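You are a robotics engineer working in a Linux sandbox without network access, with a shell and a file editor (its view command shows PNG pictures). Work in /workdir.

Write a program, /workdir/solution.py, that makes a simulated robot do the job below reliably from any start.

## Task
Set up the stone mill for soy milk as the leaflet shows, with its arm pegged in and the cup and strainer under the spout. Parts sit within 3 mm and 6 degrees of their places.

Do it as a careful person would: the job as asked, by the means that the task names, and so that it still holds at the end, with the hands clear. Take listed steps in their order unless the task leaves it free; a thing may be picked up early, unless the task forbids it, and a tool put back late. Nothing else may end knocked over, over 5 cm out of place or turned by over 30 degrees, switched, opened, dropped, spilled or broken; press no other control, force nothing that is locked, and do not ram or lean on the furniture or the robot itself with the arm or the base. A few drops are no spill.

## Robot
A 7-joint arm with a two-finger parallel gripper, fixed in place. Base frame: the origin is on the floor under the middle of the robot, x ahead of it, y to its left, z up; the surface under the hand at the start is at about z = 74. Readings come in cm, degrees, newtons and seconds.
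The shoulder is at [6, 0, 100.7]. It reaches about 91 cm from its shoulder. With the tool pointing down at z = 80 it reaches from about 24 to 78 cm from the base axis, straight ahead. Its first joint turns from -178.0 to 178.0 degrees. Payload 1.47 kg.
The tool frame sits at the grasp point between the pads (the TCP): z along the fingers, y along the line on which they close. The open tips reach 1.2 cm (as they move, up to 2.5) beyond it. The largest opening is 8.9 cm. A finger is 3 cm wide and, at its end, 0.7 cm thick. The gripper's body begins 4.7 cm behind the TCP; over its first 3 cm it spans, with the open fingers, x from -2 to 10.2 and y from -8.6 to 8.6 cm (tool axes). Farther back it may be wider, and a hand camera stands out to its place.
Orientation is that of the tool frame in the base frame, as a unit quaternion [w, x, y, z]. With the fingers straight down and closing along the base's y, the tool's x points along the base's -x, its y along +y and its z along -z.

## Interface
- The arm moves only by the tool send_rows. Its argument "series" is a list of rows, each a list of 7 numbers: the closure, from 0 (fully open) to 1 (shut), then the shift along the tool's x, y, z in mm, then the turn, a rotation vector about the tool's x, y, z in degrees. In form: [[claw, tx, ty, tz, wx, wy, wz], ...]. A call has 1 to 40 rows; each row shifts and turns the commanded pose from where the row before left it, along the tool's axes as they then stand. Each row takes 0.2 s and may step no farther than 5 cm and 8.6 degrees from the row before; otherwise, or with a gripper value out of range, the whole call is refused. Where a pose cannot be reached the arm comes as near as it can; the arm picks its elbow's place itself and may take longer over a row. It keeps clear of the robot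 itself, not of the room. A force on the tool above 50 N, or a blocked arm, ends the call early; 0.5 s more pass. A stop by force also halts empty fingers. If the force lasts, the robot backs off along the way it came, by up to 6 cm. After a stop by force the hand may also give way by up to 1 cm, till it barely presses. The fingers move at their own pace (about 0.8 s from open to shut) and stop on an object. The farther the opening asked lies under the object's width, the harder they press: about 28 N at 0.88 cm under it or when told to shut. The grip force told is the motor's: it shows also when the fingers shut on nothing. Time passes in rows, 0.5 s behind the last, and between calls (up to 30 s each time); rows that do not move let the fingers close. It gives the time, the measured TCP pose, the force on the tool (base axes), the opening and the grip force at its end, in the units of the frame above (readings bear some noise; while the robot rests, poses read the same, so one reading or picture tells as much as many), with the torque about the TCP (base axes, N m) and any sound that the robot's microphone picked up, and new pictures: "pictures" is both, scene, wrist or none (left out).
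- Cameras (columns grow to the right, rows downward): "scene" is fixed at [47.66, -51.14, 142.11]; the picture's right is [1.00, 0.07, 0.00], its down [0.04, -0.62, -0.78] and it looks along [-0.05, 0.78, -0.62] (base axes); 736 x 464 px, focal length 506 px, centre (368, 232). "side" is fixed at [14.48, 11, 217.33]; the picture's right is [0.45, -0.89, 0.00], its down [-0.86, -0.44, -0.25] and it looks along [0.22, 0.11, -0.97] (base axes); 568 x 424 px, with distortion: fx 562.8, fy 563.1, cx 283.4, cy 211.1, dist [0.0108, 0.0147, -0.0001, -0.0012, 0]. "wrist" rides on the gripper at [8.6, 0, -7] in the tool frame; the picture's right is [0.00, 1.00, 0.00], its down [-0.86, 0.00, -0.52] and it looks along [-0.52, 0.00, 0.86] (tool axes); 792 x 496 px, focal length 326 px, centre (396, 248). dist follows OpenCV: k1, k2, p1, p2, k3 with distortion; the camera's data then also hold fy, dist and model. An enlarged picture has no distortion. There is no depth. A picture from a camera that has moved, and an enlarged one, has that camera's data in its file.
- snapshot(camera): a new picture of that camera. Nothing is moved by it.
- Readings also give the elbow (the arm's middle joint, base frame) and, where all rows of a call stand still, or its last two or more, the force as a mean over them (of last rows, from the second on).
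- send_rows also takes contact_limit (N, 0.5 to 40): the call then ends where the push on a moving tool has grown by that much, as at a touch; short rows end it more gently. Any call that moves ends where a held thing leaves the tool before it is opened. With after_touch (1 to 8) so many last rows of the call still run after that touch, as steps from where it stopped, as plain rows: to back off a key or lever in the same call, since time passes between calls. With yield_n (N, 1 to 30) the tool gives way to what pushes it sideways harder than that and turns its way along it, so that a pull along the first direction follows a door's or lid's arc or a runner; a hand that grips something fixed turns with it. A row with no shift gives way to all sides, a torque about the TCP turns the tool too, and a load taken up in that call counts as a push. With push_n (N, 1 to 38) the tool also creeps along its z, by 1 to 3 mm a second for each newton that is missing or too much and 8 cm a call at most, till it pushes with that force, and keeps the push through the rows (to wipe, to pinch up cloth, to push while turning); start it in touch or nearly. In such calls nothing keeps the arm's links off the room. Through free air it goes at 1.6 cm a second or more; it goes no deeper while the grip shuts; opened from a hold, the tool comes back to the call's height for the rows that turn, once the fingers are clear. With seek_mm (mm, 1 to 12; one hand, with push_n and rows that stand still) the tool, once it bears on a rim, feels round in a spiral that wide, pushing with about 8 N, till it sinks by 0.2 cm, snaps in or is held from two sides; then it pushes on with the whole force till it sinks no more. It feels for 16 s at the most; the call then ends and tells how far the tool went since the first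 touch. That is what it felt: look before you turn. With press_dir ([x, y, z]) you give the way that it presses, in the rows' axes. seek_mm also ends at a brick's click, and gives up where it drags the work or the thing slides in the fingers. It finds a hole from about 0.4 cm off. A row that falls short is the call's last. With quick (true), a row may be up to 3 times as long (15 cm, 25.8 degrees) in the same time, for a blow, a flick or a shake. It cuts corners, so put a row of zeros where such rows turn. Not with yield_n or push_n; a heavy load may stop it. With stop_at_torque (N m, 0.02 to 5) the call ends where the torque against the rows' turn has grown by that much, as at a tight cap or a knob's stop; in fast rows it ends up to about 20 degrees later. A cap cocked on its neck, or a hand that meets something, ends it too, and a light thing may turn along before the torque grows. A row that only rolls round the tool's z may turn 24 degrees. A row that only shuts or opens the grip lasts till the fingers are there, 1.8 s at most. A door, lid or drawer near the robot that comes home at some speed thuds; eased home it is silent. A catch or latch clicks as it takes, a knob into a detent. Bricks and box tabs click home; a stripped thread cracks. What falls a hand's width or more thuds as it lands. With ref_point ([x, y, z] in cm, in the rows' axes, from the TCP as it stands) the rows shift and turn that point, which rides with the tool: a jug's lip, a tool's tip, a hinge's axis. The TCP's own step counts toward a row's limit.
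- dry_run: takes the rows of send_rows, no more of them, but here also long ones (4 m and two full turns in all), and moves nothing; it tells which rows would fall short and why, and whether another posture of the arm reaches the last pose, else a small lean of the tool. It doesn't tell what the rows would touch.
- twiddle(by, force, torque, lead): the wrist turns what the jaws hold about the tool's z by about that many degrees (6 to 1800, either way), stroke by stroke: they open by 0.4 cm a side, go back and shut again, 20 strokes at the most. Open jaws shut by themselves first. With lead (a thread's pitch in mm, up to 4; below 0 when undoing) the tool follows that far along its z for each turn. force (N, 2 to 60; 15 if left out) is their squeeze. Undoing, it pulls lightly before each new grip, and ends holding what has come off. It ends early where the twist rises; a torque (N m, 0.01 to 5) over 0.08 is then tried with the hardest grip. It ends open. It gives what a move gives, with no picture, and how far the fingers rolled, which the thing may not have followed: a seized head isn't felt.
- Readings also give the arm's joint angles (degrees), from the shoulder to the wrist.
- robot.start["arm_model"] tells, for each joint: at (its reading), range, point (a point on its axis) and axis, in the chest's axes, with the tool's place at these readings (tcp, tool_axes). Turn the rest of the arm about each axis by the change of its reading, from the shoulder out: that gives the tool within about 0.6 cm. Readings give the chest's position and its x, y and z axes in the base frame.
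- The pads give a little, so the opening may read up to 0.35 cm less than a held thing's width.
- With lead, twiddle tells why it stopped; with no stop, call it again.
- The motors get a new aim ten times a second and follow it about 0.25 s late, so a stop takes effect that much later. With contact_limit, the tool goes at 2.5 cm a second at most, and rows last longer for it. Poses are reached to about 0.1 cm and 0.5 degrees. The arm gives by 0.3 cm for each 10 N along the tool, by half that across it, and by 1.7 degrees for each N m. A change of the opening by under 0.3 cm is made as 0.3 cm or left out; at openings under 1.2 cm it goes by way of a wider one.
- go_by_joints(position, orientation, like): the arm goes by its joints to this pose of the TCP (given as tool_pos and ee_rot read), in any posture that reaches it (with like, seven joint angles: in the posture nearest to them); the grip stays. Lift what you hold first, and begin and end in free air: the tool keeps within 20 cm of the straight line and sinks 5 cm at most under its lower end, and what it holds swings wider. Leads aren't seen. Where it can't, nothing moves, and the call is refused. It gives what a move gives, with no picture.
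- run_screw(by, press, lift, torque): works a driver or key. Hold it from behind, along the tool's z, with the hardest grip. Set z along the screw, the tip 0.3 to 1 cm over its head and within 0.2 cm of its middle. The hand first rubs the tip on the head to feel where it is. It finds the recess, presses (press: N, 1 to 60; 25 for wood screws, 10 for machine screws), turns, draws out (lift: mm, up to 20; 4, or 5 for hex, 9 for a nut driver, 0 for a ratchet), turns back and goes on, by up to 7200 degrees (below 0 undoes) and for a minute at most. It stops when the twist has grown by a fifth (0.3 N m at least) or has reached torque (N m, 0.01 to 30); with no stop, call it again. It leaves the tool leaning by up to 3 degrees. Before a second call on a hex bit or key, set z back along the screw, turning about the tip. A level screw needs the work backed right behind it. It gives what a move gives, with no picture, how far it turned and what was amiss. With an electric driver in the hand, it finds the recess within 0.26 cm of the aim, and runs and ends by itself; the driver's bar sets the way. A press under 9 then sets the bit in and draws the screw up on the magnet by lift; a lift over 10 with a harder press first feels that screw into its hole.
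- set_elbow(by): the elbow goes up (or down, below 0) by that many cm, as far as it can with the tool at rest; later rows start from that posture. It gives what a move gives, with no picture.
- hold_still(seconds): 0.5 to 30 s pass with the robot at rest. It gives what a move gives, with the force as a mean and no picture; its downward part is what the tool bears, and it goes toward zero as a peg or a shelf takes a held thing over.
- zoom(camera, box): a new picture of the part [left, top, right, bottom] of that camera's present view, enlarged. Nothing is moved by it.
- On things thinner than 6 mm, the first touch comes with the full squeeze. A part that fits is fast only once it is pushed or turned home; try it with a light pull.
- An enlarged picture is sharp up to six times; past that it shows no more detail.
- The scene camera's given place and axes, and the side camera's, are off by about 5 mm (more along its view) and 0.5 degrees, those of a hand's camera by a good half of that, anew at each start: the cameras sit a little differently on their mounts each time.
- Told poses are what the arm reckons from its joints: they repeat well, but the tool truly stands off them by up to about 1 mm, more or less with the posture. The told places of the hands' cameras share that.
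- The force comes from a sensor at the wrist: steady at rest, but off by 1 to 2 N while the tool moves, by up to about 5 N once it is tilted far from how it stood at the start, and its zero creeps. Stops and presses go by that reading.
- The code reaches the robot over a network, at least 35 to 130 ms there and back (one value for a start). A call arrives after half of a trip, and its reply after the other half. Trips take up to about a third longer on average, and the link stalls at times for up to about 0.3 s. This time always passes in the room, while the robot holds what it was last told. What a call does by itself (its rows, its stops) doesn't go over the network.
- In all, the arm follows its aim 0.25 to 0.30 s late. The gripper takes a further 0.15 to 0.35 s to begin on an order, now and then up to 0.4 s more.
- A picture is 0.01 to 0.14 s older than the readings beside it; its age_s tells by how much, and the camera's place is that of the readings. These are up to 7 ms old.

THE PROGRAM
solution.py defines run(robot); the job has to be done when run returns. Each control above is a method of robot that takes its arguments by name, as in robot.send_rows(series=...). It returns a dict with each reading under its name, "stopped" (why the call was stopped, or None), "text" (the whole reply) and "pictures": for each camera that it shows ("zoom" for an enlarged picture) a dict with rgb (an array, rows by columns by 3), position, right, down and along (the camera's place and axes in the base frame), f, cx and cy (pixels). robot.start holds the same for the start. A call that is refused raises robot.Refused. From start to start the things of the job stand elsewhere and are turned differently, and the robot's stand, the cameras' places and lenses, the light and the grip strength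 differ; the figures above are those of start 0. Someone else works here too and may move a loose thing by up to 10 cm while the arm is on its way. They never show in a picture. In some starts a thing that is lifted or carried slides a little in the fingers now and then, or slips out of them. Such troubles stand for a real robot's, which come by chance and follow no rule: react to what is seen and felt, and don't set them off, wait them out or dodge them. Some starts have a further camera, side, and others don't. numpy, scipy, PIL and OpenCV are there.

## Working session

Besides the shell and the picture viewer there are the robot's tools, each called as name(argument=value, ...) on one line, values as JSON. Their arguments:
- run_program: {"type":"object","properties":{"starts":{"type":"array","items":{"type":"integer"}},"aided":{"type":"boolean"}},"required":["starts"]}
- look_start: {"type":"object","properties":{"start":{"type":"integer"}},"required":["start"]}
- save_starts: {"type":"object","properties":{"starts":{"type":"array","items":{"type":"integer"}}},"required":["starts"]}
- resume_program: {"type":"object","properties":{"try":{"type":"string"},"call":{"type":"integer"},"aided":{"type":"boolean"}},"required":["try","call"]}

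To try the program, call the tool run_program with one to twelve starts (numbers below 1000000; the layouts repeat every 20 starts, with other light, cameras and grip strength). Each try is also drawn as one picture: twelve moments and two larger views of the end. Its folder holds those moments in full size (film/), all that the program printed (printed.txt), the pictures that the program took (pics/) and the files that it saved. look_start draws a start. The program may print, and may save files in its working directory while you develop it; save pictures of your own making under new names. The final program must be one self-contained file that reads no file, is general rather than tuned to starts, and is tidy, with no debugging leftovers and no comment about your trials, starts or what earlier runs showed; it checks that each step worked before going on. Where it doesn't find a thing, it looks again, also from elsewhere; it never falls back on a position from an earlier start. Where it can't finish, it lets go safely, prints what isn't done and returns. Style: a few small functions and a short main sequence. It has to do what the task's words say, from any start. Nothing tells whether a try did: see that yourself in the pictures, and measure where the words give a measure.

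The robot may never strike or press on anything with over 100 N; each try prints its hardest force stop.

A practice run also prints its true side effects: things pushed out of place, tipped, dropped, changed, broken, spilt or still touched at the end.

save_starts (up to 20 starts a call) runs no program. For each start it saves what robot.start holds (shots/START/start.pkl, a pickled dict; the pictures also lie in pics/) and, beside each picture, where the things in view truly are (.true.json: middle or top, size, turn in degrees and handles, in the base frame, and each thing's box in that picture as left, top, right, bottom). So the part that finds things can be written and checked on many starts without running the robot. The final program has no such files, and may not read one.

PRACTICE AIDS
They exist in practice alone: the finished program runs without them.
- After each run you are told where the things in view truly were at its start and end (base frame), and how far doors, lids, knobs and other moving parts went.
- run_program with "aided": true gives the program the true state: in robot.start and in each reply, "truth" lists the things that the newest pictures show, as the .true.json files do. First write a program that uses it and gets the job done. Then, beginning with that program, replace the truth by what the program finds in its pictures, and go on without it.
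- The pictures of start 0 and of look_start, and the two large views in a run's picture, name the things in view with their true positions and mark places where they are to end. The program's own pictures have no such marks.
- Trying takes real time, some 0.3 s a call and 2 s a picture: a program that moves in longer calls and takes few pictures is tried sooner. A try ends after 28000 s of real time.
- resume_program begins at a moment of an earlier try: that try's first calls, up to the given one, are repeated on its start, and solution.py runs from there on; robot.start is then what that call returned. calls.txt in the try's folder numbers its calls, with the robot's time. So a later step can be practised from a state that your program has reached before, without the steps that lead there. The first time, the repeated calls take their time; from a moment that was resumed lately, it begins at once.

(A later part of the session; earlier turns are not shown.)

```bash
cd /workdir && cat src/d_search.py
```

```text
# ---------------------------------------------------------------- finding things

def likeness(chroma, colour):
    """From -1 to 1: how much rather the pixels are of this colour than of the others."""
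    odds = {}
    for name, (red, blue, red_spread, blue_spread, link) in COLOURS.items():
        a, b = (chroma[..., 0] - red) / red_spread, (chroma[..., 1] - blue) / blue_spread
        far = (a * a - 2 * link * a * b + b * b) / (1 - link ** 2)
        odds[name] = (1 + far / 4) ** -3 / (red_spread * blue_spread * np.sqrt(1 - link ** 2))
    anything = 0.05 + 0.03 * sum(odds.values()) + 0.3 * (odds["table"] + odds["mat"])
    own = odds[colour] * (3 if colour in ("table", "mat") else 1)
    return (own - anything) / (own + anything)


def ground_grid(centre, reach, cell, z=TABLE):
    steps = np.arange(-reach, reach + cell / 2, cell)
    return np.stack(np.broadcast_arrays(centre[0] + steps, centre[1] + steps[:, None], z), -1)


def table_white(view):
    """The commonest chroma of the surface under the camera."""
    points = ground_grid(view.eye + 15 * view.camera[:3, 2], 30, 1.5).reshape(-1, 3)
    chroma = view.chroma(view.project(points[view.shows(points)])[None])[0] + view.white
    white = np.median(chroma, 0)
    for width in np.geomspace(0.06, 0.02, 12):
        white = np.average(chroma, 0, bell(chroma - white, width).prod(1) + 1e-12)
    return white


def find_plate(corners, tone, views, masks, frame, reach):
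    """The pose within reach (x, y, heading) of the frame at which a plate's tone stands out best along its rim."""
    sides = np.roll(corners, -1, 0) - corners
    rim = np.vstack([spread(a, a + side, np.linalg.norm(side) / 10) for a, side in zip(corners, sides)])
    inward = np.repeat(unit(np.roll(sides, -1, 0)), 10, 0)
    pixels, images = np.mgrid[:792:3, :496:3].T, []
    for view in views:
        seen = view.shows(view.unproject(pixels.reshape(-1, 2), 100), masks).reshape(pixels.shape[:2])
        images.append(np.where(seen, tone(view, pixels), np.nan).astype(np.float32))
    random = np.random.default_rng(0)
    tries = random.uniform(-1, 1, (12000, 3)) * reach
    for strip in 2.5, 2, 1.5, 1, 0.7:
        poses = np.tile(np.eye(4), (len(tries), 1, 1))
        poses[:, :2, 3] = tries[:, :2]
        poses[:, :3, :3] = Rotation.from_rotvec(tries[:, 2:] * Z, degrees=True).as_matrix()
        inner, outer = (apply(frame @ poses, rim + way * inward) for way in (strip, -strip))
        rises = [sample(image, view.project(inner) / 3) - sample(image, view.project(outer) / 3)
                 for view, image in zip(views, images)]
        contrast = np.nansum(np.clip(rises, -1, 1), 0) / (np.isfinite(rises).sum(0) + 0.5)
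        best = np.argsort(-contrast.sum(1))[:40]
        tries = np.repeat(tries[best], 50, 0) + random.normal(0, 0.6 * strip, (2000, 3))
    return frame @ poses[best[0]]


def oblong(size, z):
    return np.array([(-1, -1, 0), (1, -1, 0), (1, 1, 0), (-1, 1, 0)]) * (*size, 0) / 2 + z * Z


def find_table(basin, views, shoulder):
    """The table's frame: x along its front, y away from the robot."""
    ahead = shift(*basin.centre[:2], TABLE) @ turn(Z, heading_of(basin.centre - shoulder) - 90)
    return find_plate(oblong(TABLE_SIZE, 0), lambda view, at: sample(view.logs, at)[..., 1], views, [basin],
                      ahead @ shift(y=10), (25, 22, 35))


def find_furniture(basin, views, table):
    """The two mats and the leaflet."""
    found = {}
    for name, side in ("rack", -1), ("mat", 1):
        found[name] = find_plate(oblong((23, 19), 1), lambda view, at: likeness(view.chroma(at), "mat"), views, [basin],
                                 table @ shift(28 * side, -10), (24, 24, 40))
    plate = np.array([(-21, 0, 0), (21, 0, 0), (21, 15.25, 26.5), (-21, 15.25, 26.5)])
    found["leaflet"] = find_plate(plate, lambda view, at: np.clip(view.chroma(at)[..., 1] / 0.07, 0, 1), views, [basin],
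                                  table @ shift(y=12), (28, 16, 30))
    return {name: fit(Body(SHAPES[name], T), views, [basin], (0.8, 0.6, 0.4, 0.2, 0.1, 0.1), LEVEL)
            for name, T in found.items()}


def colour_map(points, views, colour, masks):
    """The likeness at a grid of points, over the views that show them."""
    total, count = -0.05, 0.3
    for view in views:
        seen = view.shows(points.reshape(-1, 3), masks).reshape(points.shape[:2])
        total, count = total + seen * likeness(view.chroma(view.project(points)), colour), count + seen
    return (total / count).astype(np.float32)


class Patch:
    """The colours of one view round a place, against which silhouettes of one shape are scored."""

    def __init__(self, view, shape, place, reach, masks, others):
        self.view, self.shape, self.place = view, shape, place
        self.cell = 1.3 * shape.step * view.scale(place)
        self.half, self.slack = (int(length / (1.3 * shape.step)) + 4 for length in (1.2 * shape.radius, reach))
        pixels = view.project(place) + self.cell * ground_grid((0, 0), self.half + self.slack, 1)[..., :2]
        depth, flat = view.f / view.scale(place), pixels.reshape(-1, 2)
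        seen = view.shows(view.unproject(flat, max(depth - shape.radius, 1)), others)
        seen &= view.shows(view.unproject(flat, 3 * depth), masks)
        chroma = view.chroma(pixels)
        self.maps = [(likeness(chroma, colour) * seen.reshape(pixels.shape[:2])).astype(np.float32)
                     for colour in shape.colours]
        self.weight = seen.mean() + 1e-6

    def scores(self, body, offsets):
        """Up to 1, for each offset of the body: its colours lie under its silhouette, and not round it."""
        points, middle = apply(body.pose, self.shape.skin[:, :3]), self.view.project(body.centre)
        order = np.argsort(-apply(self.view.back, points)[:, 2])
        cells = np.round((self.view.project(points) - middle) / self.cell)
        x, y = np.clip(cells + self.half, 0, 2 * self.half)[order].T
        paint = np.zeros((2 * self.half + 1,) * 2, np.uint8)
        paint[y.astype(int), x.astype(int)] = self.shape.paint[order] + 1
        inside = np.sign(paint)
        ring = cv2.dilate(inside, np.ones((5, 5))) - inside
        parts = [(image, paint == k + 1) for k, image in enumerate(self.maps)] + [(-np.max(self.maps, 0), ring)]
        total = sum(cv2.matchTemplate(image, mask.astype(np.float32), cv2.TM_CCORR) for image, mask in parts)
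        at = (self.view.project(body.centre + offsets) - self.view.project(self.place)) / self.cell + self.slack
        return sample(total, at[None])[0] / (inside.sum() + ring.sum())


def colour_masks(shape, others):
    """The known bodies that could be taken for this shape by their colour."""
    return [body for body in others if body.shape is SHAPES["leaflet"] or any(
        likeness(np.array(COLOURS[theirs][:2]), shape.colours[0]) > -0.5 for theirs in body.shape.colours)]


def colour_support(body, views, others):
    patches = [Patch(view, body.shape, body.centre, 0, colour_masks(body.shape, others), others) for view in views]
    return np.average([patch.scores(body, np.zeros((1, 3)))[0] for patch in patches],
                      weights=[patch.weight for patch in patches])


def likely_places(shape, views, others, ground, count):
    """The places over the ground grid where the shape's first colour gathers."""
    masks, cell = colour_masks(shape, others), ground[0, 1, 0] - ground[0, 0, 0]
    blobs = []
    for height in 0.25, 0.6, 1, 1.4:
        likely = np.maximum(colour_map(ground + height * shape.radius * Z, views, shape.colours[0], masks), 0) ** 2
        narrow, wide = (cv2.GaussianBlur(likely, (0, 0), share * shape.radius / cell) for share in (0.3, 0.7))
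        blobs.append(narrow - wide)
    likely = np.max(blobs, 0)
    places, least = [], max(0.2 * likely.max(), 0.01)
    while len(places) < count and likely.max() > least:
        places.append(ground.reshape(-1, 3)[likely.argmax()])
        likely[np.linalg.norm(ground - places[-1], axis=2) < 1.2 * shape.radius] = 0
    return places


def resting_turns(name):
    yaws = [turn(Z, yaw) for yaw in range(0, 360, 15)]
    if name == "basin":
        return yaws
    if name in ("arm", "spout"):
        return [yaw @ turn(X, roll) for yaw in yaws for roll in ((0, 90) if name == "arm" else (0, 90, 180, 270))]
    return [np.eye(4), turn(X, 180)] + [yaw @ ON_EDGE for yaw in yaws]


def best_silhouette(bodies, patches, reach):
    """For each of the bodies, its score and the body shifted to where its silhouette fits best."""
    shape = bodies[0].shape
    offsets = np.mgrid[-reach:reach:15j, -reach:reach:15j, -0.5:0.5:3j].reshape(3, -1).T
    found = []
    for body in bodies:
        scores = sum(patch.weight * patch.scores(body, offsets) for patch in patches)
        scores = scores / sum(patch.weight for patch in patches) - 0.02 * abs(offsets[:, 2])
        found.append((scores.max(), Body(shape, pose(offsets[scores.argmax()]) @ body.pose)))
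    return sorted(found, key=lambda pair: -pair[0])


def guesses_at(name, place, views, others):
    """A few unlike poses in which the thing may rest at this place, with their scores and the views of it."""
    shape = SHAPES[name]
    reach = 0.8 + 0.35 * shape.radius
    bodies = [Body(shape, T @ pose(-shape.centre)) for T in resting_turns(name)]
    bodies = [Body(shape, pose(place - body.skin()[:, 2].min() * Z) @ body.pose) for body in bodies]
    middle = np.mean([body.centre for body in bodies], 0)
    patches = [Patch(view, shape, middle, 1.5 * reach + 1.5, colour_masks(shape, others), others)
               for view in views if view.shows(middle[None])[0]]
    guesses = []
    for score, body in best_silhouette(bodies, patches, reach) if patches else ():
        fresh = all(np.linalg.norm(as_step(body.back @ other.pose)[3:]) > 0.9 for _, other, _ in guesses)
        if fresh and len(guesses) < 4 or np.allclose(body.pose[:3, :3], np.eye(3)):
            guesses.append((score, body, [patch.view for patch in patches]))
    return guesses


def support(body, views, others):
    """Up to 2: how well edges and colours bear the body out."""
    return edge_support(body, views, others) + colour_support(body, views, others)


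def best_fit(bodies, views, others):
    """The support and the body that comes out best when each is fitted to its edges."""
    fitted = [fit(body, views, others, (0.35, 0.25, 0.2, 0.15, 0.1, 0.07, 0.05)) for body in bodies]
    return max(((support(body, views, others), body) for body in fitted), key=lambda pair: pair[0])


def rivals(name, body):
    """The poses that this one is easily mistaken for."""
    leaned = [body.turned(turn(axis, degrees)) for axis in (X, Y) for degrees in (-13, 13)]
    own_turns = {"pivot": [], "spout": [(Z, 180)], "arm": [(Z, 180), (X, 30), (X, -30)]}.get(name, [(X, 180)])
    return leaned + [body.turned(turn(body.pose[:3, :3] @ axis, degrees)) for axis, degrees in own_turns]


def polish(name, best, views, others):
    """Goes on to a rival pose for as long as one fits the views better."""
    for _ in range(0 if name == "basin" else 4):
        rival = best_fit(rivals(name, best[1]), views, others)
        if rival[0] < best[0] + 0.01:
            break
        best = rival
    return spun_to_holes(best[1], views, others) if name == "stone" else best


def spun_to_holes(stone, views, others):
    """The stone turned about its axis till its two holes lie on dark spots, after its support."""
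    spins, darkness = np.array([stone.pose @ turn(Z, degrees) for degrees in range(360)]), 0
    for view in views:
        for spots in apply(spins, [(3.75, 0, 3.6), (-1.4, 0, 3.6)]).swapaxes(0, 1):
            green = sample(view.logs, view.project(spots)[None])[0, :, 1]
            darkness += (np.median(green) - green) * view.shows(spots, [stone, *others])
    best = gaussian_filter1d(darkness, 4, mode="wrap").argmax()
    stone = fit(Body(stone.shape, spins[best]), views, others, (0.15, 0.1, 0.07, 0.05, 0.04))
    return support(stone, views, others), stone


def find(name, views, others, ground):
    """The best-supported body of that name on the ground grid, after its support."""
    places = likely_places(SHAPES[name], views, others, ground, 6)
    guesses = [guess for place in places for guess in guesses_at(name, place, views, others)]
    guesses.sort(key=lambda guess: -guess[0])
    fits = [(best_fit([body], showing, others), showing) for score, body, showing in guesses[:10]
            if score > guesses[0][0] - 0.3]
    fits.sort(key=lambda entry: -entry[0][0])
    return max([(0, None)] + [polish(name, *entry, others) for entry in fits[:2]], key=lambda pair: pair[0])
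```

```bash
cd /workdir && cat src/i_work.py
```

```text
# ---------------------------------------------------------------- handling parts

def nosing(inside, lift=0.0, pitch=0.0):
    """The mill's arm in the frame of its seat, with its tip so far inside the socket, raised, and nose up."""
    return shift(SEATS["arm"].depth - inside, 0, lift) @ turn(Y, pitch)


def site_at(rig, name, T, seated=False, ignoring=()):
    """The site of a part at a pose, or at its seat."""
    if name in ROUND and abs(T[2, 2]) < 0.999:
        T = T @ turn(Z, heading_of(T[2, :3]))
    approach = [T @ nosing(*stop, 10) @ inverse(T) for stop in ((0, -0.2), (-2, 1.5)) if seated and name == "arm"]
    others, fall = rig.others(name, *ignoring), SEATS[name].fall * seated
    return Site(T @ SYMMETRIES[name], SHAPES[name], rig.table, others, fall, approach)


def plan(rig, name, *sites):
    return plan_grasp(name, sites, rig.arm, rig.posture(), rig.noise)


def take_hold(rig, name, grasp, lying):
    """Shuts the fingers on the part that lies at this pose, after a last look at it."""
    body, others = Body(SHAPES[name], lying), rig.others(name)
    rig.grip(grasp.width + 2 * grasp.gap)
    travel(rig, shift(z=4) @ lying @ grasp.tool)
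    view = rig.picture(body.centre, body.shape.radius + 1.5)
    seen = fit(body, [view], others, (0.3, 0.2, 0.1, 0.05), (0.05, 0.05, 0.05, 0.005, 0.005, 0.005))
    if not borne_out(seen, [view], others) or np.linalg.norm(seen.centre - body.centre) > 0.35:
        raise Trouble("it has moved")
    tool = seen.pose @ grasp.tool
    for height, pace in (1.5, 0.5), (0.5, 0.2), (0, 0.1):
        if not rig.glide(shift(z=height) @ tool, pace, contact_limit=4) and rig.tool()[2, 3] > tool[2, 3] + 0.2:
            raise Trouble("the fingers met something")
    rig.grip(0)
    if not -0.55 < rig.reading["grip_width"] - grasp.width < 0.4:
        rig.grip(grasp.width + 2 * grasp.gap)
        raise Trouble("the grip is not as wide as it should be")
    rig.held, rig.held_name, rig.grasp, rig.taken_from = Body(body.shape, inverse(grasp.tool)), name, grasp, seen.pose
    rig.mounted.discard(name)
    del rig.things[name]


def let_go(rig):
    rig.unload()
    rig.grip(rig.grasp.width + 2 * rig.grasp.gap)
    rig.glide(shift(z=3) @ rig.tool(), 0.6)


def slid_pose(body, view, others):
    """The best-supported of the poses to which a part may have slid or swung between the pads, after its support."""
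    held = inverse(view.tool) @ body.pose
    slid = [fit(Body(body.shape, view.tool @ shift(x, 0, z) @ turn(Y, degrees) @ held), [view], others, (0.35, 0.2))
            for x, z, degrees in product((-1.4, -0.7, 0, 0.7, 1.4), (-0.7, 0, 0.7, 1.4), range(-30, 31, 15))]
    return best_fit(sorted(slid, key=lambda rival: -edge_support(rival, [view], others, 0.1))[:6], [view], others)


def measure_held(rig):
    """Measures how the part sits in the fingers."""
    view = rig.picture(apply(rig.tool(), rig.held.centre), rig.held.shape.radius + 1.5)
    first, others = view.hand.pop(), rig.others()
    if not in_sight(first, view, others):
        return
    body = fit(first, [view], others, (0.3, 0.2, 0.15, 0.1, 0.07, 0.05, 0.03), NEAR)
    if edge_support(body, [view], others, power=0) < 0.7:
        strength, rival = slid_pose(first, view, others)
        if strength > support(body, [view], others) + 0.04 + 0.08 * np.linalg.norm(rival.centre - body.centre):
            body = fit(rival, [view], others, (0.05, 0.03), NEAR)
    if not borne_out(body, [view], others):
        raise Trouble("it has slipped")
    rig.held = Body(body.shape, inverse(view.tool) @ body.pose)


def lower_in(rig, goal, depth, slack):
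    """Lowers the tool to the goal, feeling round for the hole if the part meets its rim; says whether it got in."""
    for short in 0.5, 0.2:
        rig.glide(shift(z=depth + short) @ goal, 0.1, contact_limit=5)
    rig.glide(shift(z=-slack) @ goal, 0.1, contact_limit=4)
    if rig.tool()[2, 3] > goal[2, 3] + 0.25:
        rig.send([np.zeros(6)] * 3, push_n=8, seek_mm=3, press_dir=rig.down())
    return rig.tool()[2, 3] < goal[2, 3] + 0.3


def probe_in(rig, goal, depth, slack):
    """Feels for the hole with light touches, at the goal and round it; says whether the part got in."""
    for aim in [goal] + [pose(offset) @ goal for offset in circle(0.15, 0, 1)[::3, :3]]:
        for short in 0.35, 0.25:
            rig.glide(shift(z=depth + short) @ aim, 0.1)
        rig.glide(shift(z=depth / 3) @ aim, 0.04, contact_limit=2.5)
        if rig.tool()[2, 3] < aim[2, 3] + 0.6 * depth:
            rig.glide(shift(z=-slack) @ aim, 0.06, contact_limit=4)
        if rig.tool()[2, 3] < aim[2, 3] + 0.3:
            return True
    return False


def slide_in(rig, seat, tool_at):
    """Noses the arm into its socket, lowers it onto the floor, levels it and slides it home; says whether it got in."""
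    def tip():
        """How far inside the socket, and how high, the tip is."""
        x, _, z = apply(inverse(seat) @ rig.tool(), rig.held.pose[:3, 3])
        return SEATS["arm"].depth - x, z

    rig.glide(tool_at(nosing(-0.3, 0.3, 10)), 0.1, contact_limit=5)
    rig.glide(tool_at(nosing(0.3, 0.3, 10)), 0.04, contact_limit=2.5)
    rig.glide(tool_at(nosing(tip()[0], -0.2, 10)), 0.04, contact_limit=2.5)
    floor = tip()[1] - 0.04
    for inside, lift, pitch in (0.5, floor, 5), (0.9, floor, 0), (2.3, floor / 2, 0), (SEATS["arm"].depth + 0.15, 0, 0):
        rig.glide(tool_at(nosing(inside, lift, pitch)), 0.07, contact_limit=5)
        if tip()[0] < inside - 0.35:
            break
    if tip()[0] > 2:
        return True
    rig.glide(pose((tip()[0] + 1) * seat[:3, 0]) @ rig.tool(), 0.2)
    return False


def square_up(rig):
    """With the mill's arm or its handle in the fingers, turns the stone till the arm points as the leaflet shows."""
    degrees = -swivel_of(rig)
    rig.glide(swivel(rig, degrees) @ rig.tool(), 0.1, contact_limit=10)
    note_swivel(rig, degrees)


def line_up(rig, name, site, tool_at, near):
    """Measures the held part and its seat, and brings the part to the near pose before the seat."""
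    measure_held(rig)
    if not refit_bearer(rig, name, [rig.picture(site.poses[0][:3, 3], 9 if SEATS[name].on == "basin" else 6)]):
        raise Trouble("its seat has moved")
    if site.relief.hand_rise(tool_at(np.eye(4))[None], rig.grasp.width, np.inf, (0.05, 0.2))[0] > site.fall + 0.3:
        raise Trouble("as it now sits in the fingers, the hand has no room")
    rig.glide(tool_at(near), 0.3, contact_limit=5)
    if not rig.is_at(tool_at(near), 0.8):
        raise Trouble("the way to its seat is blocked")
    measure_held(rig)


def insert(rig, name, site, goal):
    """Brings the held part to its seat, turned as at the goal, lines it up by sight and feels it in."""
    def tool_at(offset):
        return seat_of(rig, name) @ offset @ spin @ rig.held.back

    spin, depth = inverse(seat_of(rig, name)) @ goal, SEATS[name].depth
    far, near = (nosing(-gap, 0.3 + gap / 2, 10) if name == "arm" else shift(z=depth + gap) for gap in (1.5, 0.8))
    travel(rig, tool_at(far))
    for _ in range(3):
        line_up(rig, name, site, tool_at, near)
        if name == "arm":
            got_in = slide_in(rig, seat_of(rig, name), tool_at)
        else:
            # A firm push on the handle would tip the stone, and one on the spout would turn it in the fingers.
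            feel_in = probe_in if name in ("handle", "spout") else lower_in
            fall = min(site.rise(tool_at(np.eye(4))[None], rig.grasp)[0], site.fall)
            got_in = feel_in(rig, tool_at(shift(z=fall)), depth - fall, 0 if fall else 0.25)
        if got_in:
            if name in ("arm", "handle"):
                square_up(rig)
            return let_go(rig)
        rig.glide(tool_at(far), 0.3)
    raise Trouble("it does not go in")


def parking_poses(rig, name):
    """Poses on free, flat spots at an easy reach, in which the part rests as it is best taken from."""
    shape, relief = SHAPES[name], Relief(rig.table, rig.others(name))
    spots = apply(rig.table, np.mgrid[-42:49:3, -31:20:3, :1].reshape(3, -1).T)
    spots[:, 2] = relief.top(spots, 0.45)
    rims = spots[:, None] + circle(shape.radius + 1, 0, 1)[:, :3]
    flat = (abs(relief.top(rims, 0.45) - spots[:, 2:]).max(1) < 0.1) & (spots[:, 2] < TABLE + 1.5)
    crowding = sum(np.minimum(relief.top(spots, margin) - spots[:, 2], 6) for margin in (4, 7.5, 11))
    reach = np.linalg.norm((spots - rig.arm.shoulder)[:, :2], axis=1)
    costs = crowding + abs(reach - 48) / 4 + 3 * rig.noise(len(spots))
    costs[~flat | (np.linalg.norm(spots - rig.things[name].centre, axis=1) < 7)] = np.inf
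    for _ in range(3):
        spot = spots[costs.argmin()]
        costs[np.linalg.norm(spots - spot, axis=1) < 10] = np.inf
        inward = turn(Z, heading_of(rig.arm.shoulder - spot))
        lying = [inward @ turn(Z, side) @ turn(Y, 90) for side in (0, 70)]
        for turned in lying if name in PINS else [inward, turn(Z, 90) @ inward] + lying[1:] * (name != "arm"):
            turned = turned @ pose(-shape.centre)
            yield pose(spot + (0.1 - apply(turned, shape.creases[:, :3])[:, 2].min()) * Z) @ turned


def set_down(rig, T):
    """Lowers the held part to this pose, or till it touches, and lets go."""
    travel(rig, shift(z=2) @ T @ rig.held.back)
    with suppress(Trouble):
        measure_held(rig)
    if rig.held:
        rig.glide(shift(z=1.6) @ T @ rig.held.back, 0.3, contact_limit=5)
        rig.glide(shift(z=-0.4) @ T @ rig.held.back, 0.1, contact_limit=3)
        let_go(rig)


def park(rig, name, lying, seat=None):
    """Moves a part to a free spot, from which it can go on to its seat if that is given; says whether it could."""
    options = []
    for T in parking_poses(rig, name):
        site = site_at(rig, name, T)
        cost, grasp, poses = plan(rig, name, lying, site)
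        if grasp:
            options.append((cost + (plan(rig, name, site, seat)[0] if seat else 0), grasp, poses))
            if options[-1][0] < 9:
                break
    if options:
        _, grasp, (start, goal) = min(options, key=lambda option: option[0])
        take_hold(rig, name, grasp, start)
        set_down(rig, goal)
    return bool(options)


def drag(rig, name):
    """Presses the shut fingers on the part and draws it to where it has more room; says whether there was a way."""
    body, relief = rig.things[name], Relief(rig.table, rig.others(name))
    skin = body.skin()[:, :3]
    top = skin[(skin[:, 2] - 0.2 * np.linalg.norm((skin - body.centre)[:, :2], axis=1)).argmax()]
    leans = 0, 25, 45, 65
    tools = np.vstack([pose(top) @ SPINS @ shift(-0.3) @ turn(Y, 180 + lean) @ shift(1.5, 0, -tip_reach(0))
                       for lean in leans])
    ways = np.tile(SPINS[:, :3, 0], (len(leans), 1))
    costs = stance_costs(rig.arm, rig.posture(), relief, tools)[1] + 2 * rig.noise(len(tools))
    costs += 0.5 * np.maximum(np.linalg.norm((top + 4 * ways - rig.arm.shoulder)[:, :2], axis=1) - 62, 0)
    for length in 0.5, 2, 4:
        costs += 3 * np.clip(relief.top(skin + length * ways[:, None], 0.45) - skin[:, 2].min(), 0, 2).mean(1)
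        drawn = np.array([pose((length - 0.5) * way) for way in ways]) @ tools
        costs[relief.hand_rise(drawn, 0, 0.1) > 0.1] = np.inf
    if np.isfinite(costs.min()):
        tool, way = tools[costs.argmin()], ways[costs.argmin()]
        rig.grip(0)
        travel(rig, shift(z=1.5) @ tool)
        rig.glide(shift(z=0.3) @ tool, 0.2, contact_limit=4)
        stroke = [pose(max(length, 0) * way) @ tool for length in np.arange(-1.6, 4.1, 0.2)]
        rig.follow(stroke, push_n=4, press_dir=rig.down())
        rig.glide(shift(z=2) @ rig.tool(), 0.2)
    return np.isfinite(costs.min())


def make_room(rig, name):
    """Drags a part that the fingers can't get at into the open, or parks the loose part that is in their way."""
    body = rig.things[name]
    loose = [other for other in list(SEATS)[list(SEATS).index(name) + 1:] if other in rig.things]
    alone, crowded = (plan(rig, name, site_at(rig, name, body.pose, ignoring=gone))[1] for gone in (loose, ()))
    if (crowded or not alone) and drag(rig, name):
        return
    gaps = {other: rig.things[other].distance(body.skin()[:, :3], 30).min() for other in loose}
    for other in sorted((other for other in loose if gaps[other] < 12), key=gaps.get)[:2]:
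        if inspect(rig, other) and park(rig, other, site_at(rig, other, rig.things[other].pose)):
            return
    raise Trouble("the fingers can't get at it")


def adjust(rig, name):
    """Takes the arm or its handle where it sits, and moves it to where it belongs."""
    _, grasp, poses = plan(rig, name, site_at(rig, name, rig.things[name].pose))
    if not grasp:
        raise Trouble("the fingers can't get at it")
    take_hold(rig, name, grasp, poses[0])
    if name == "arm" and "peg" not in rig.mounted:
        seat = seat_of(rig, name)
        jutting = seat[:3, 0] @ (poses[0] - seat)[:3, 3]
        rig.glide(pose(-(jutting + 0.1) * seat[:3, 0]) @ rig.tool(), 0.07, contact_limit=8)
    square_up(rig)
    let_go(rig)


def advance(rig, name):
    """Takes the part to its seat, or else to where it is more easily taken from."""
    if np.less(misfit(rig, name), {"arm": (2.6, 15), "handle": (0.28, 5)}.get(name, 0)).all():
        return adjust(rig, name)
    if name == "arm" and "peg" in rig.things and misfit(rig, "peg")[0] < 1:
        return park(rig, "peg", site_at(rig, "peg", rig.things["peg"].pose))
    lying, seat = site_at(rig, name, rig.things[name].pose), site_at(rig, name, seat_of(rig, name), True)
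    cost, grasp, poses = plan(rig, name, lying, seat)
    if cost > 6 + 2 * rig.luck and plan(rig, name, lying)[1] and park(rig, name, lying, seat):
        return
    if not grasp:
        return make_room(rig, name)
    take_hold(rig, name, grasp, poses[0])
    insert(rig, name, seat, poses[1])


def recover(rig, name):
    """After a trouble: puts back what is held, finds that part again, and looks at all that may have been moved."""
    if rig.held:
        set_down(rig, rig.taken_from)
    dropped, rig.dropped = rig.dropped, None
    if dropped:
        search(rig, dropped)
    survey_mill(rig)
    for mat, names in HOMES.items():
        if name in names and rig.luck > 0.3:
            survey_parts(rig, set(names) - rig.mounted, rig.things[mat].centre)


def mount(rig, name):
    """Looks for the part, and lists it as mounted if it is in its seat; else moves it on."""
    if name not in rig.things or not inspect(rig, name):
        search(rig, name)
    if is_seated(rig, name):
        rig.mounted.add(name)
    else:
        advance(rig, name)


def missing(rig):
    return [name for name in SEATS if name not in rig.mounted]


def assemble(rig):
    """Works on the first part that is missing, till none is."""
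    goes, troubled = Counter(), False
    while missing(rig):
        name = missing(rig)[0]
        rig.luck = 0.12 * goes[name]
        goes[name] += 1
        if goes[name] > 18:
            raise Trouble(f"the {name} could not be put in place")
        try:
            (recover if troubled or rig.dropped else mount)(rig, name)
            troubled = False
        except (Trouble, rig.robot.Refused):
            troubled = True


def survey(rig):
    """Finds the room and the parts, with other views if it fails."""
    for attempt in range(3):
        rig.luck = attempt
        with suppress(Trouble, rig.robot.Refused):
            survey_room(rig)
            for mat in "mat", "rack":
                survey_parts(rig, HOMES[mat], rig.things[mat].centre)
            return
    raise Trouble("the mill is not found")


def stand_clear(rig):
    """Puts back what is still held, or else lowers it where it is, and raises the hand."""
    with suppress(Trouble, rig.robot.Refused):
        if rig.held:
            set_down(rig, rig.taken_from)
    with suppress(Trouble, rig.robot.Refused):
        if rig.held:
            rig.glide(shift(z=TABLE - rig.tool()[2, 3]) @ rig.tool(), 0.2, contact_limit=3)
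            let_go(rig)
    with suppress(Trouble, rig.robot.Refused):
        lift_clear(rig, relief_of(rig))


def run(robot):
    rig = Rig(robot)
    try:
        survey(rig)
        for _ in range(3):
            assemble(rig)
            survey_mill(rig)
            if not missing(rig):
                break
    except Exception as trouble:
        print(f"Stopped: {trouble!r}.")
    stand_clear(rig)
    print(f"Not seen in place: {', '.join(missing(rig))}." if missing(rig) else "The mill is set up.")
```

```bash
cd /workdir && cat src/f_plan.py src/h_look.py
```

```text
# ---------------------------------------------------------------- planning

Grasp = namedtuple("Grasp", "cost tool width gap", defaults=[0.8])


class Relief:
    """The heights of everything in the room, with the walls behind the table and at its left end, where tools hang."""
    CELL, CORNER = 0.15, np.array([-75, -100])

    def __init__(self, table, bodies, floor=TABLE):
        self.table, self.back, self.walled, self.grown = table, inverse(table), bool(bodies), {}
        self.heights = np.full((1100, 1000), floor, np.float32)
        for body in bodies:
            points = apply(body.pose, np.vstack([body.shape.skin, body.shape.creases])[:, :3])
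            np.maximum.at(self.heights, self.cells(points), points[:, 2])

    def cells(self, points):
        flat = (points @ self.back[:2, :3].T + (self.back[:2, 3] - self.CORNER)) / self.CELL
        return tuple(np.clip(flat[..., k].astype(np.int32), 0, self.heights.shape[k] - 1) for k in (0, 1))

    def top(self, points, margin):
        """The height of the highest thing within the margin of each point."""
        if margin not in self.grown:
            size = 2 * round(margin / self.CELL) + 1
            kernel = cv2.getStructuringElement(cv2.MORPH_ELLIPSE if 0.3 < margin < 3 else cv2.MORPH_RECT, (size, size))
            self.grown[margin] = heights = cv2.dilate(self.heights, kernel)
            if self.walled:
                # Close work keeps farther from the walls than the ways to it must, so that it can be got to.
                inset = np.interp(margin, (0.6, 1, 2.5, 20), (4.5, 3.2, 3.2, 23))
                left, rear = self.cells(apply(self.table, (inset - TABLE_SIZE[0] / 2, TABLE_SIZE[1] / 2 - inset, 0)))
                heights[:left], heights[:, rear:] = 300, 300
        return self.grown[margin][self.cells(points)]

    def rise(self, points, margin):
        """How far each set of points must rise to keep the margin."""
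        return (self.top(points, margin) - points[..., 2]).max(-1) + 0.8 * margin

    def hand_rise(self, tools, width, limit, margins=(0.13, 0.6)):
        """How far each tool pose must rise to keep the margins of fingers and hand, exact up to the limit."""
        rise = np.full(len(tools), -np.inf)
        for stride in 9, 1:
            for points, margin in zip(hand_points(round(min(width, 8.8), 1)), margins):
                fair = rise <= limit
                if fair.any():
                    rise[fair] = np.maximum(rise[fair], self.rise(apply(tools[fair], points[::stride]), margin))
        return rise


def pinches(shape, turned):
    """The ways in which the pads can take the shape with the tool turned like this."""
    turned = pose(shape.centre * abs(turned[:3, 1])) @ turned
    x, y, z, _, facing, _ = moved(inverse(turned), shape.skin).T
    pace, found = max(0.25, shape.radius / 10), []
    for middle in spread([x.min() - 1], [x.max() + 1], 1.3 * pace)[:, 0]:
        for tip in np.arange(z.min() + 0.45, min(z.min() + 5, z.max() + 0.7), 0.6 * pace):
            half = abs(y[(abs(x - middle) < 1.7) & (z < tip + 0.1)]).max(initial=0)
            touch = (abs(x - middle) < 1.45) & (tip - 3.5 < z) & (z < tip - 0.2) & (y < 0.05 - half) & (facing < -0.97)
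            if touch.sum() > 2 and half < 3.8:
                centre = np.array([x[touch].mean(), 0, z[touch].mean()])
                extent = np.hypot(np.ptp(x[touch]), np.ptp(z[touch])) + shape.step
                lever = np.linalg.norm(apply(turned, centre) - shape.centre)
                inset = min(1.5 - abs(centre[0] - middle), tip - 0.15 - centre[2])
                cost = 1 / extent + 0.1 * lever + 0.2 / inset + 0.05 * abs(tip - 1.3 - centre[2])
                found.append(Grasp(cost, turned @ shift(middle, 0, tip - tip_reach(2 * half)), round(2 * half, 1)))
    return found


@lru_cache(None)
def grasps(name):
    """The grasps of a part, as tool poses in its frame, in groups of one orientation."""
    leans = [turn(Y, 180 + lean) for lean in range(-165 if name in ("arm", "spout") else 0, 181, 15)]
    edgewise = [ON_EDGE @ lean for lean in leans] if name == "arm" else [ON_EDGE] * (name in PINS)
    groups = [sorted(pinches(SHAPES[name], turned), key=lambda grasp: grasp.cost) for turned in leans + edgewise]
    groups = [[grasp._replace(tool=spin @ grasp.tool @ roll) for grasp in group] for group in groups if group
              for roll in (np.eye(4), turn(Z, 180)) for spin in (SPINS if name == "stone" else SPINS[:1])]
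    # The camera should look towards the end that goes in first, at the part's origin, rather than stand over it.
    return [[grasp._replace(cost=grasp.cost + 0.08 * max(inverse(grasp.tool)[0, 3], 0)) for grasp in group]
            for group in groups]


def stance_costs(arm, near, relief, tools):
    """The posture for each tool pose and its cost, which is infinite if the arm can't work there."""
    tilt = np.degrees(np.arccos(np.clip(-tools[:, 2, 2], -1, 1)))
    postures, costs, fair = np.zeros((len(tools), 7)), np.full(len(tools), np.inf), tilt < 95
    if fair.any():
        postures[fair], costs[fair] = arm.reach(tools[fair], near)
        costs[relief.rise(arm.links(postures), 7.5) > 0] = np.inf
    return postures, costs + 0.008 * tilt + np.maximum(-tools[:, 2, 0], 0)


class Site:
    """The equivalent poses in which a part lies or is to lie; the hand may let it fall, or need room to approach."""

    def __init__(self, poses, shape, table, others, fall=0.0, approach=()):
        self.poses, self.fall, self.stops, self.relief = poses, fall, (np.eye(4), *approach), Relief(table, others)
        self.checks = [(self.relief, np.eye(4), 0), (self.relief, np.eye(4), 2),
                       (Relief(table, [Body(shape, poses[0])]), np.eye(4), 2)]
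        self.checks += [(self.relief, offset, 0) for offset in approach]

    def stances(self, arm, near, tool):
        """The cost of the arm's posture at each of the poses, or on the approach if that is worse."""
        return np.max([stance_costs(arm, near, self.relief, offset @ self.poses @ tool)[1] for offset in self.stops], 0)

    def rise(self, tools, grasp):
        """How far the hand must stay above the tool poses to shut and open there."""
        rise = np.zeros(len(tools))
        for relief, offset, gaps in self.checks:
            fair = rise <= self.fall
            if fair.any():
                width = grasp.width + gaps * grasp.gap
                rise[fair] = np.maximum(rise[fair], relief.hand_rise(offset @ tools[fair], width, self.fall))
        return rise

    def costs(self, grasp, among):
        """The cost of the lack of room for the hand, at the poses that are among the given ones."""
        tools, rise = self.poses @ grasp.tool, np.full(len(self.poses), np.inf)
        rise[among] = self.rise(tools[among], grasp)
        fair = rise <= self.fall
        tight = self.relief.hand_rise(tools[fair], grasp.width + 2 * grasp.gap, 1.2, (0.45, 1.5))
        rise[fair], rise[~fair] = rise[fair] + 0.5 * np.clip(tight, 0, 1.2), np.inf
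        return rise


def plan_grasp(name, sites, arm, near, noise):
    """The cheapest grasp that serves at all the sites: its cost, itself, and the pose picked at each site."""
    groups = [([site.stances(arm, near, group[0].tool) + noise(len(site.poses)) for site in sites], group)
              for group in grasps(name) if all((site.poses @ group[0].tool)[:, 2, 2].min() < 0.08 for site in sites)]
    best = 30, None, None
    for stances, group in sorted(groups, key=lambda pair: sum(map(min, pair[0]))):
        for grasp in group + [grasp._replace(cost=grasp.cost + 0.5, gap=0.45) for grasp in group]:
            total, picked = grasp.cost + sum(map(min, stances)), []
            for site, stance in zip(sites, stances):
                if total < best[0]:
                    costs = stance - stance.min()
                    costs += site.costs(grasp, total + costs < best[0])
                    total += costs.min()
                    picked.append(site.poses[costs.argmin()])
            if total < best[0]:
                tools = [offset @ T @ grasp.tool
                         for site, T in zip(sites, picked) for offset in (shift(z=4), *site.stops)]
                if np.isinf(arm.reach(np.array(tools), near)[1]).any():
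                    break
                best = total, grasp, picked
    return best


# ---------------------------------------------------------------- looking

def viewpoints(rig, centre, radius, distance, before, name, slants):
    """The best tool poses from which to see a place, or the named thing there, from a side unlike the views before."""
    relief = relief_of(rig)
    aims = np.array([pose(centre) @ turn(Z, side) @ turn(Y, slant) @ turn(Z, roll) @ turn(X, 180)
                     for side, slant, roll in product(range(0, 360, 45), slants, range(0, 360, 45))])
    tools = aims @ shift(z=-distance) @ turn(X, -12) @ inverse(MOUNT)
    tools = tools[clearance_rise(rig, relief, tools) < -0.5]
    costs = stance_costs(rig.arm, rig.posture(), relief, tools)[1] + rig.noise(len(tools))
    points = rig.things[name].skin()[:, :3] if name else centre + circle(radius / 2, 0, 1)[:, :3]
    for k in np.flatnonzero(np.isfinite(costs)):
        camera = tools[k] @ MOUNT
        hidden = [body.hides(points[::len(points) // 20 + 1], camera[:3, 3]) for body in rig.others(name)]
        costs[k] += 4 * np.any(hidden, 0).mean()
        for view in before:
            costs[k] += 0.04 * max(55 - angle(view.eye - centre, camera[:3, 3] - centre), 0)
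            costs[k] += 0.015 * max(85 - angle(view.camera[:3, 0], camera[:3, 0]), 0)
    return tools[np.argsort(costs)[:min(4, np.isfinite(costs).sum())]]


def look_at(rig, centre, radius, distance, before=(), name=None, slants=(15, 35)):
    """Takes a picture from the best viewpoint that the arm gets to, farther off and more aslant if need be."""
    for farther, more in (0, ()), (6, (45,)), (14, (40, 55)):
        for tool in viewpoints(rig, centre, radius, distance + farther, before, name, slants + more):
            with suppress(Trouble):
                travel(rig, tool)
                return rig.picture(centre, radius)
    raise Trouble("no place to look from")


def views_of(rig, centre, radius, distance, count, **options):
    views = []
    for _ in range(count):
        views.append(look_at(rig, centre, radius, distance, views, **options))
    return views


def glimpse_basin(rig):
    """Finds the basin from where the hand starts, or else from high up to either side."""
    view = View(rig.robot.start["pictures"]["wrist"], width=rig.reading["grip_width"])
    ahead = heading_of(rig.tool()[:3, 3] - rig.arm.shoulder)
    for side in 0, -35, 35, -70, 70, 0:
        view.white = table_white(view)
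        strength, basin = find("basin", [view], [], ground_grid(view.eye, 70, 1))
        if strength > 0.9:
            return basin
        way = turn(Z, ahead + side)[:3, 0]
        view = look_at(rig, (rig.arm.shoulder + 36 * way) * (1, 1, 0) + TABLE * Z, 60, 52, slants=(0,))
    raise Trouble("the basin is not found")


def levelled(basin):
    return Body(basin.shape, shift(*basin.pose[:2, 3], TABLE) @ turn(Z, heading_of(basin.pose[:3, 0])))


def survey_basin(rig):
    """Finds the basin and calibrates the wrist camera on it; gives it, and wide views round it."""
    centre = glimpse_basin(rig).centre
    wide, close = [look_at(rig, centre, 60, 48, slants=(10,))], []
    rig.white = wide[0].white = table_white(wide[0])
    for _ in range(3):
        close.append(look_at(rig, centre, 17, 37, close, slants=(22,)))
        wide.append(rig.picture(centre, 60))
    strength, basin = find("basin", wide, [], ground_grid(centre, 25, 1))
    if strength < 0.5:
        raise Trouble("the basin is not found")
    basin, mounting = calibrate(levelled(basin), close + wide)
    if edge_support(basin, close, []) < 0.35:
        raise Trouble("the basin's edges don't fit")
    rig.mounting = mounting
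    return basin, wide


def survey_room(rig):
    """Finds the basin, the table under it, and the mats and the leaflet round it."""
    basin, views = survey_basin(rig)
    rig.table, rig.things = find_table(basin, views, rig.arm.shoulder), {"basin": basin}
    views += [look_at(rig, apply(rig.table, (x, -15, 0)), 60, 48, slants=(10,)) for x in (-25, 25)]
    furniture = find_furniture(basin, views, rig.table)
    if min(edge_support(body, views, [basin], 0.15, 0) for body in furniture.values()) < 0.35:
        raise Trouble("the mats or the leaflet are not found")
    rig.things |= furniture


def ground_round(rig, centre, reach):
    """A grid over the table round the centre, at the height of what a loose thing may rest on."""
    ground = ground_grid(centre, reach, 0.4)
    bases = [body for key, body in rig.things.items() if key not in SEATS or key in rig.mounted]
    ground[..., 2] = Relief(rig.table, bases).top(ground, 0.45)
    ground[(abs(apply(inverse(rig.table), ground)[..., :2]) > np.divide(TABLE_SIZE, 2)).any(2), 2] = -1e3
    return ground


def survey_parts(rig, names, centre, least=SURE):
    """Looks over the part of the table round the centre for the named parts, large ones first; says which it saw."""
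    views, seen = views_of(rig, centre, 24, 42, 2, slants=(12, 24)), []
    for name in sorted(names, key=lambda key: -len(SHAPES[key].skin) * SHAPES[key].step ** 2):
        strength, body = find(name, views, rig.others(name), ground_round(rig, centre, 28))
        if strength > least:
            rig.things[name] = body
            seen.append(name)
    return seen


def presence(body, views, others):
    """Up to 1: how well the part of the body that should show has its colours."""
    likes = [0.0]
    for view in views:
        skin, paint = body.skin()[::3], body.shape.paint[::3]
        seen = (unit(view.eye - skin[:, :3]) * skin[:, 3:]).sum(1) > 0.3
        seen[seen] = view.shows(skin[seen, :3], [body, *others])
        if seen.any():
            chroma = view.chroma(view.project(skin[seen, :3])[None])[0]
            likes += list(np.choose(paint[seen], [likeness(chroma, colour) for colour in body.shape.colours]))
    return np.mean(likes)


def borne_out(body, views, others):
    edges = edge_support(body, views, others, power=0)
    return edges > 0.5 or edges > 0.25 and edges + presence(body, views, others) > 0.6


def identified(body, views, others):
    """A stricter test, for a thing that may be anywhere but inside another."""
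    if not borne_out(body, views, others) or any(other.distance(body.centre[None])[0] < -0.3 for other in others):
        return False
    likely = edge_support(body, views, others, power=0) + presence(body, views, others) > 1.05
    return likely or support(body, views, others) > SURE


def in_sight(body, view, others):
    return len(view.visible_edges(body, others)) > 0.08 * len(body.shape.creases)


def has_bearer(rig, name):
    return SEATS[name].on in rig.mounted | {"basin"}


def seat_of(rig, name):
    """The pose in which the part sits on its bearer: the arm, with either face up, or a thing that stands level."""
    bearer = rig.things[SEATS[name].on]
    if name == "handle":
        return bearer.pose @ turn(X, 180 * (bearer.pose[2, 2] < 0)) @ SEATS[name].pose
    return bearer.turned(align(bearer.pose[:3, 2], Z)).pose @ SEATS[name].pose


def misfit(rig, name):
    """How far (cm, degrees) a part is from its seat, whichever of its like sides is up."""
    body, seat = rig.things[name], seat_of(rig, name)
    tilt, turned = (angle(body.pose[:3, axis], seat[:3, axis]) for axis in (2, 0))
    if name in ("pivot", "arm"):
        tilt = min(tilt, 180 - tilt)
    return np.linalg.norm(body.centre - apply(seat, body.shape.centre)), max(tilt, turned * (name not in ROUND))


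def swivel_of(rig):
    """By how many degrees the mill's arm, held or not, points past the way that the leaflet shows."""
    arm = rig.things["arm"].pose if "arm" in rig.things else rig.tool() @ rig.held.pose
    return heading_of(apply(inverse(seat_of(rig, "stone")) @ arm, (8.2, 0, 0)))


def is_seated(rig, name):
    jutting = (inverse(seat_of(rig, name)) @ rig.things[name].pose)[0, 3]
    if name == "arm" and "peg" not in rig.mounted and jutting > 0.15:
        return False
    if name == "handle" and abs(swivel_of(rig)) > 1.1:
        return False
    limits = {"pivot": (0.45, 20), "peg": (0.28, 12), "stone": (0.28, 10)}.get(name, (0.28, 5))
    return np.less(misfit(rig, name), limits).all()


def swivel(rig, degrees):
    """The move that turns things about the stone's axis."""
    return rig.things["stone"].pose @ turn(Z, degrees) @ rig.things["stone"].back


def carry_along(rig, names, move):
    for name in names:
        rig.things[name] = Body(SHAPES[name], move @ rig.things[name].pose)


def note_swivel(rig, degrees):
    carry_along(rig, rig.mounted & {"stone", "arm", "peg", "handle"}, swivel(rig, degrees))


def follow_tip(rig, name):
    """The arm or the peg, with its tip in the stone, tells how far that has been turned."""
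    crossing, farthest = {"arm": ((1.9, 0, 0), 6.2), "peg": ((0, 0, 0.485), 4.1)}[name]
    x, y, z = apply(rig.things["stone"].back @ rig.things[name].pose, crossing)
    if 3.3 < np.hypot(x, y) < farthest and abs(z - 2.085) < 0.4:
        note_swivel(rig, heading_of((x, y)))


def follow_mark(rig, mark, views, others, least):
    """Looks whether the stone has been turned a little, by a body that turns with it, if that shows well enough."""
    turned = {degrees: Body(mark.shape, swivel(rig, degrees) @ mark.pose) for degrees in np.arange(-12, 12.1, 0.4)}
    strength, degrees = max((edge_support(body, views, others, 0.07), degrees) for degrees, body in turned.items())
    if strength > least:
        note_swivel(rig, degrees)


def refit_bearer(rig, name, views):
    """Measures anew the thing that bears the named part; says whether it is where it was, as far as it shows."""
    on = SEATS[name].on
    if not any(in_sight(rig.things[on], view, rig.others(on)) for view in views):
        return True
    if on == "arm":
        follow_mark(rig, rig.things[on], views, rig.others(on), 0.3)
    doubt = 0.1, 0.1, 0.05, 0.002, 0.002, 0.02 if on == "arm" else 0.002
    body = fit(rig.things[on], views, rig.others(on), (0.3, 0.2, 0.1, 0.07, 0.05, 0.03), doubt)
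    if not borne_out(body, views, rig.others(on)):
        return False
    rig.things[on] = body
    if on == "stone" and "peg" not in rig.mounted:
        follow_mark(rig, Body(PEG_HOLE, body.pose), views, rig.others(), 0.7)
    return True


def inspect(rig, name):
    """Measures a part closely from two sides, starting from where it is thought to be; says whether it is there."""
    for _ in range(2):
        aim, others = rig.things[name], rig.others(name)
        at_seat = has_bearer(rig, name) and misfit(rig, name)[0] < 2
        radius, distance = max(aim.shape.radius + 2, 6 * at_seat), 17 + 1.2 * aim.shape.radius
        views = views_of(rig, aim.centre, radius, distance, 2, name=name)
        strength, body = polish(name, best_fit([aim], views, others), views, others)
        if edge_support(body, views, others, power=0) < 0.6:
            rival = find(name, views, others, ground_round(rig, aim.centre, 6))
            body = rival[1] if rival[0] > max(strength, SURE) else body
        if not identified(body, views, others):
            return False
        rig.things[name] = body
        if np.linalg.norm(body.centre - aim.centre) < 2:
            break
    if name in ("arm", "peg") and "stone" in rig.mounted:
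        follow_tip(rig, name)
    if at_seat:
        refit_bearer(rig, name, views)
    return True


def search(rig, name):
    """Looks for a part round where it was last, on its mat, then all over the table."""
    homes = [mat for mat in HOMES if name in HOMES[mat]]
    areas = [rig.things[key].centre for key in (name, *homes) if key in rig.things]
    for centre in areas + list(apply(rig.table, [(x, y, 0) for y in (-18, 12) for x in (0, -36, 36)])):
        with suppress(Trouble):
            if survey_parts(rig, [name], centre, 0.7) and inspect(rig, name):
                return
        rig.things.pop(name, None)
    raise Trouble("it is not found")


def follow_basin(rig, views):
    """Looks whether the basin stands where it did; if not, finds it, and moves what is mounted along with it."""
    old, others = rig.things["basin"], rig.others("basin")
    basin = fit(best_heading(old, views, others), views, others, (0.3, 0.2, 0.1, 0.07, 0.05), LEVEL)
    if not borne_out(basin, views, others):
        strength, basin = find("basin", views, [], ground_grid(old.centre, 20, 1))
        if strength < 0.6:
            raise Trouble("the basin is not found")
        basin = fit(levelled(basin), views, [], (0.5, 0.3, 0.2, 0.1), LEVEL)
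        basin = fit(best_heading(basin, views, []), views, [], (0.2, 0.1, 0.07, 0.05), LEVEL)
    if (abs(as_step(old.back @ basin.pose)) > (0.2, 0.2, 1, 1, 1, 0.01)).any():
        carry_along(rig, ["basin", *rig.mounted], basin.pose @ old.back)


def survey_mill(rig):
    """Looks over the mill, and unlists the mounted parts that are in sight but don't show in their seats."""
    views = views_of(rig, rig.things["basin"].centre, 24, 42, 3)
    follow_basin(rig, views)
    if "arm" in rig.mounted:
        follow_mark(rig, rig.things["arm"], views, rig.others("arm"), 0.3)
    for name in [name for name in SEATS if name in rig.mounted and COVERS.get(name) not in rig.mounted]:
        others = rig.others(name)
        if not has_bearer(rig, name):
            rig.mounted.remove(name)
        elif any(in_sight(rig.things[name], view, others) for view in views):
            fits = [fit(rig.things[name], views, others, (*coarse, 0.07, 0.05), NEAR)
                    for coarse in ((), (0.3, 0.2, 0.1))]
            body = max(fits, key=lambda rival: edge_support(rival, views, others))
            rig.things[name] = spun_to_holes(body, views, others)[1] if name == "stone" else body
            if not (borne_out(rig.things[name], views, others) and is_seated(rig, name)):
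                rig.mounted.remove(name)
```

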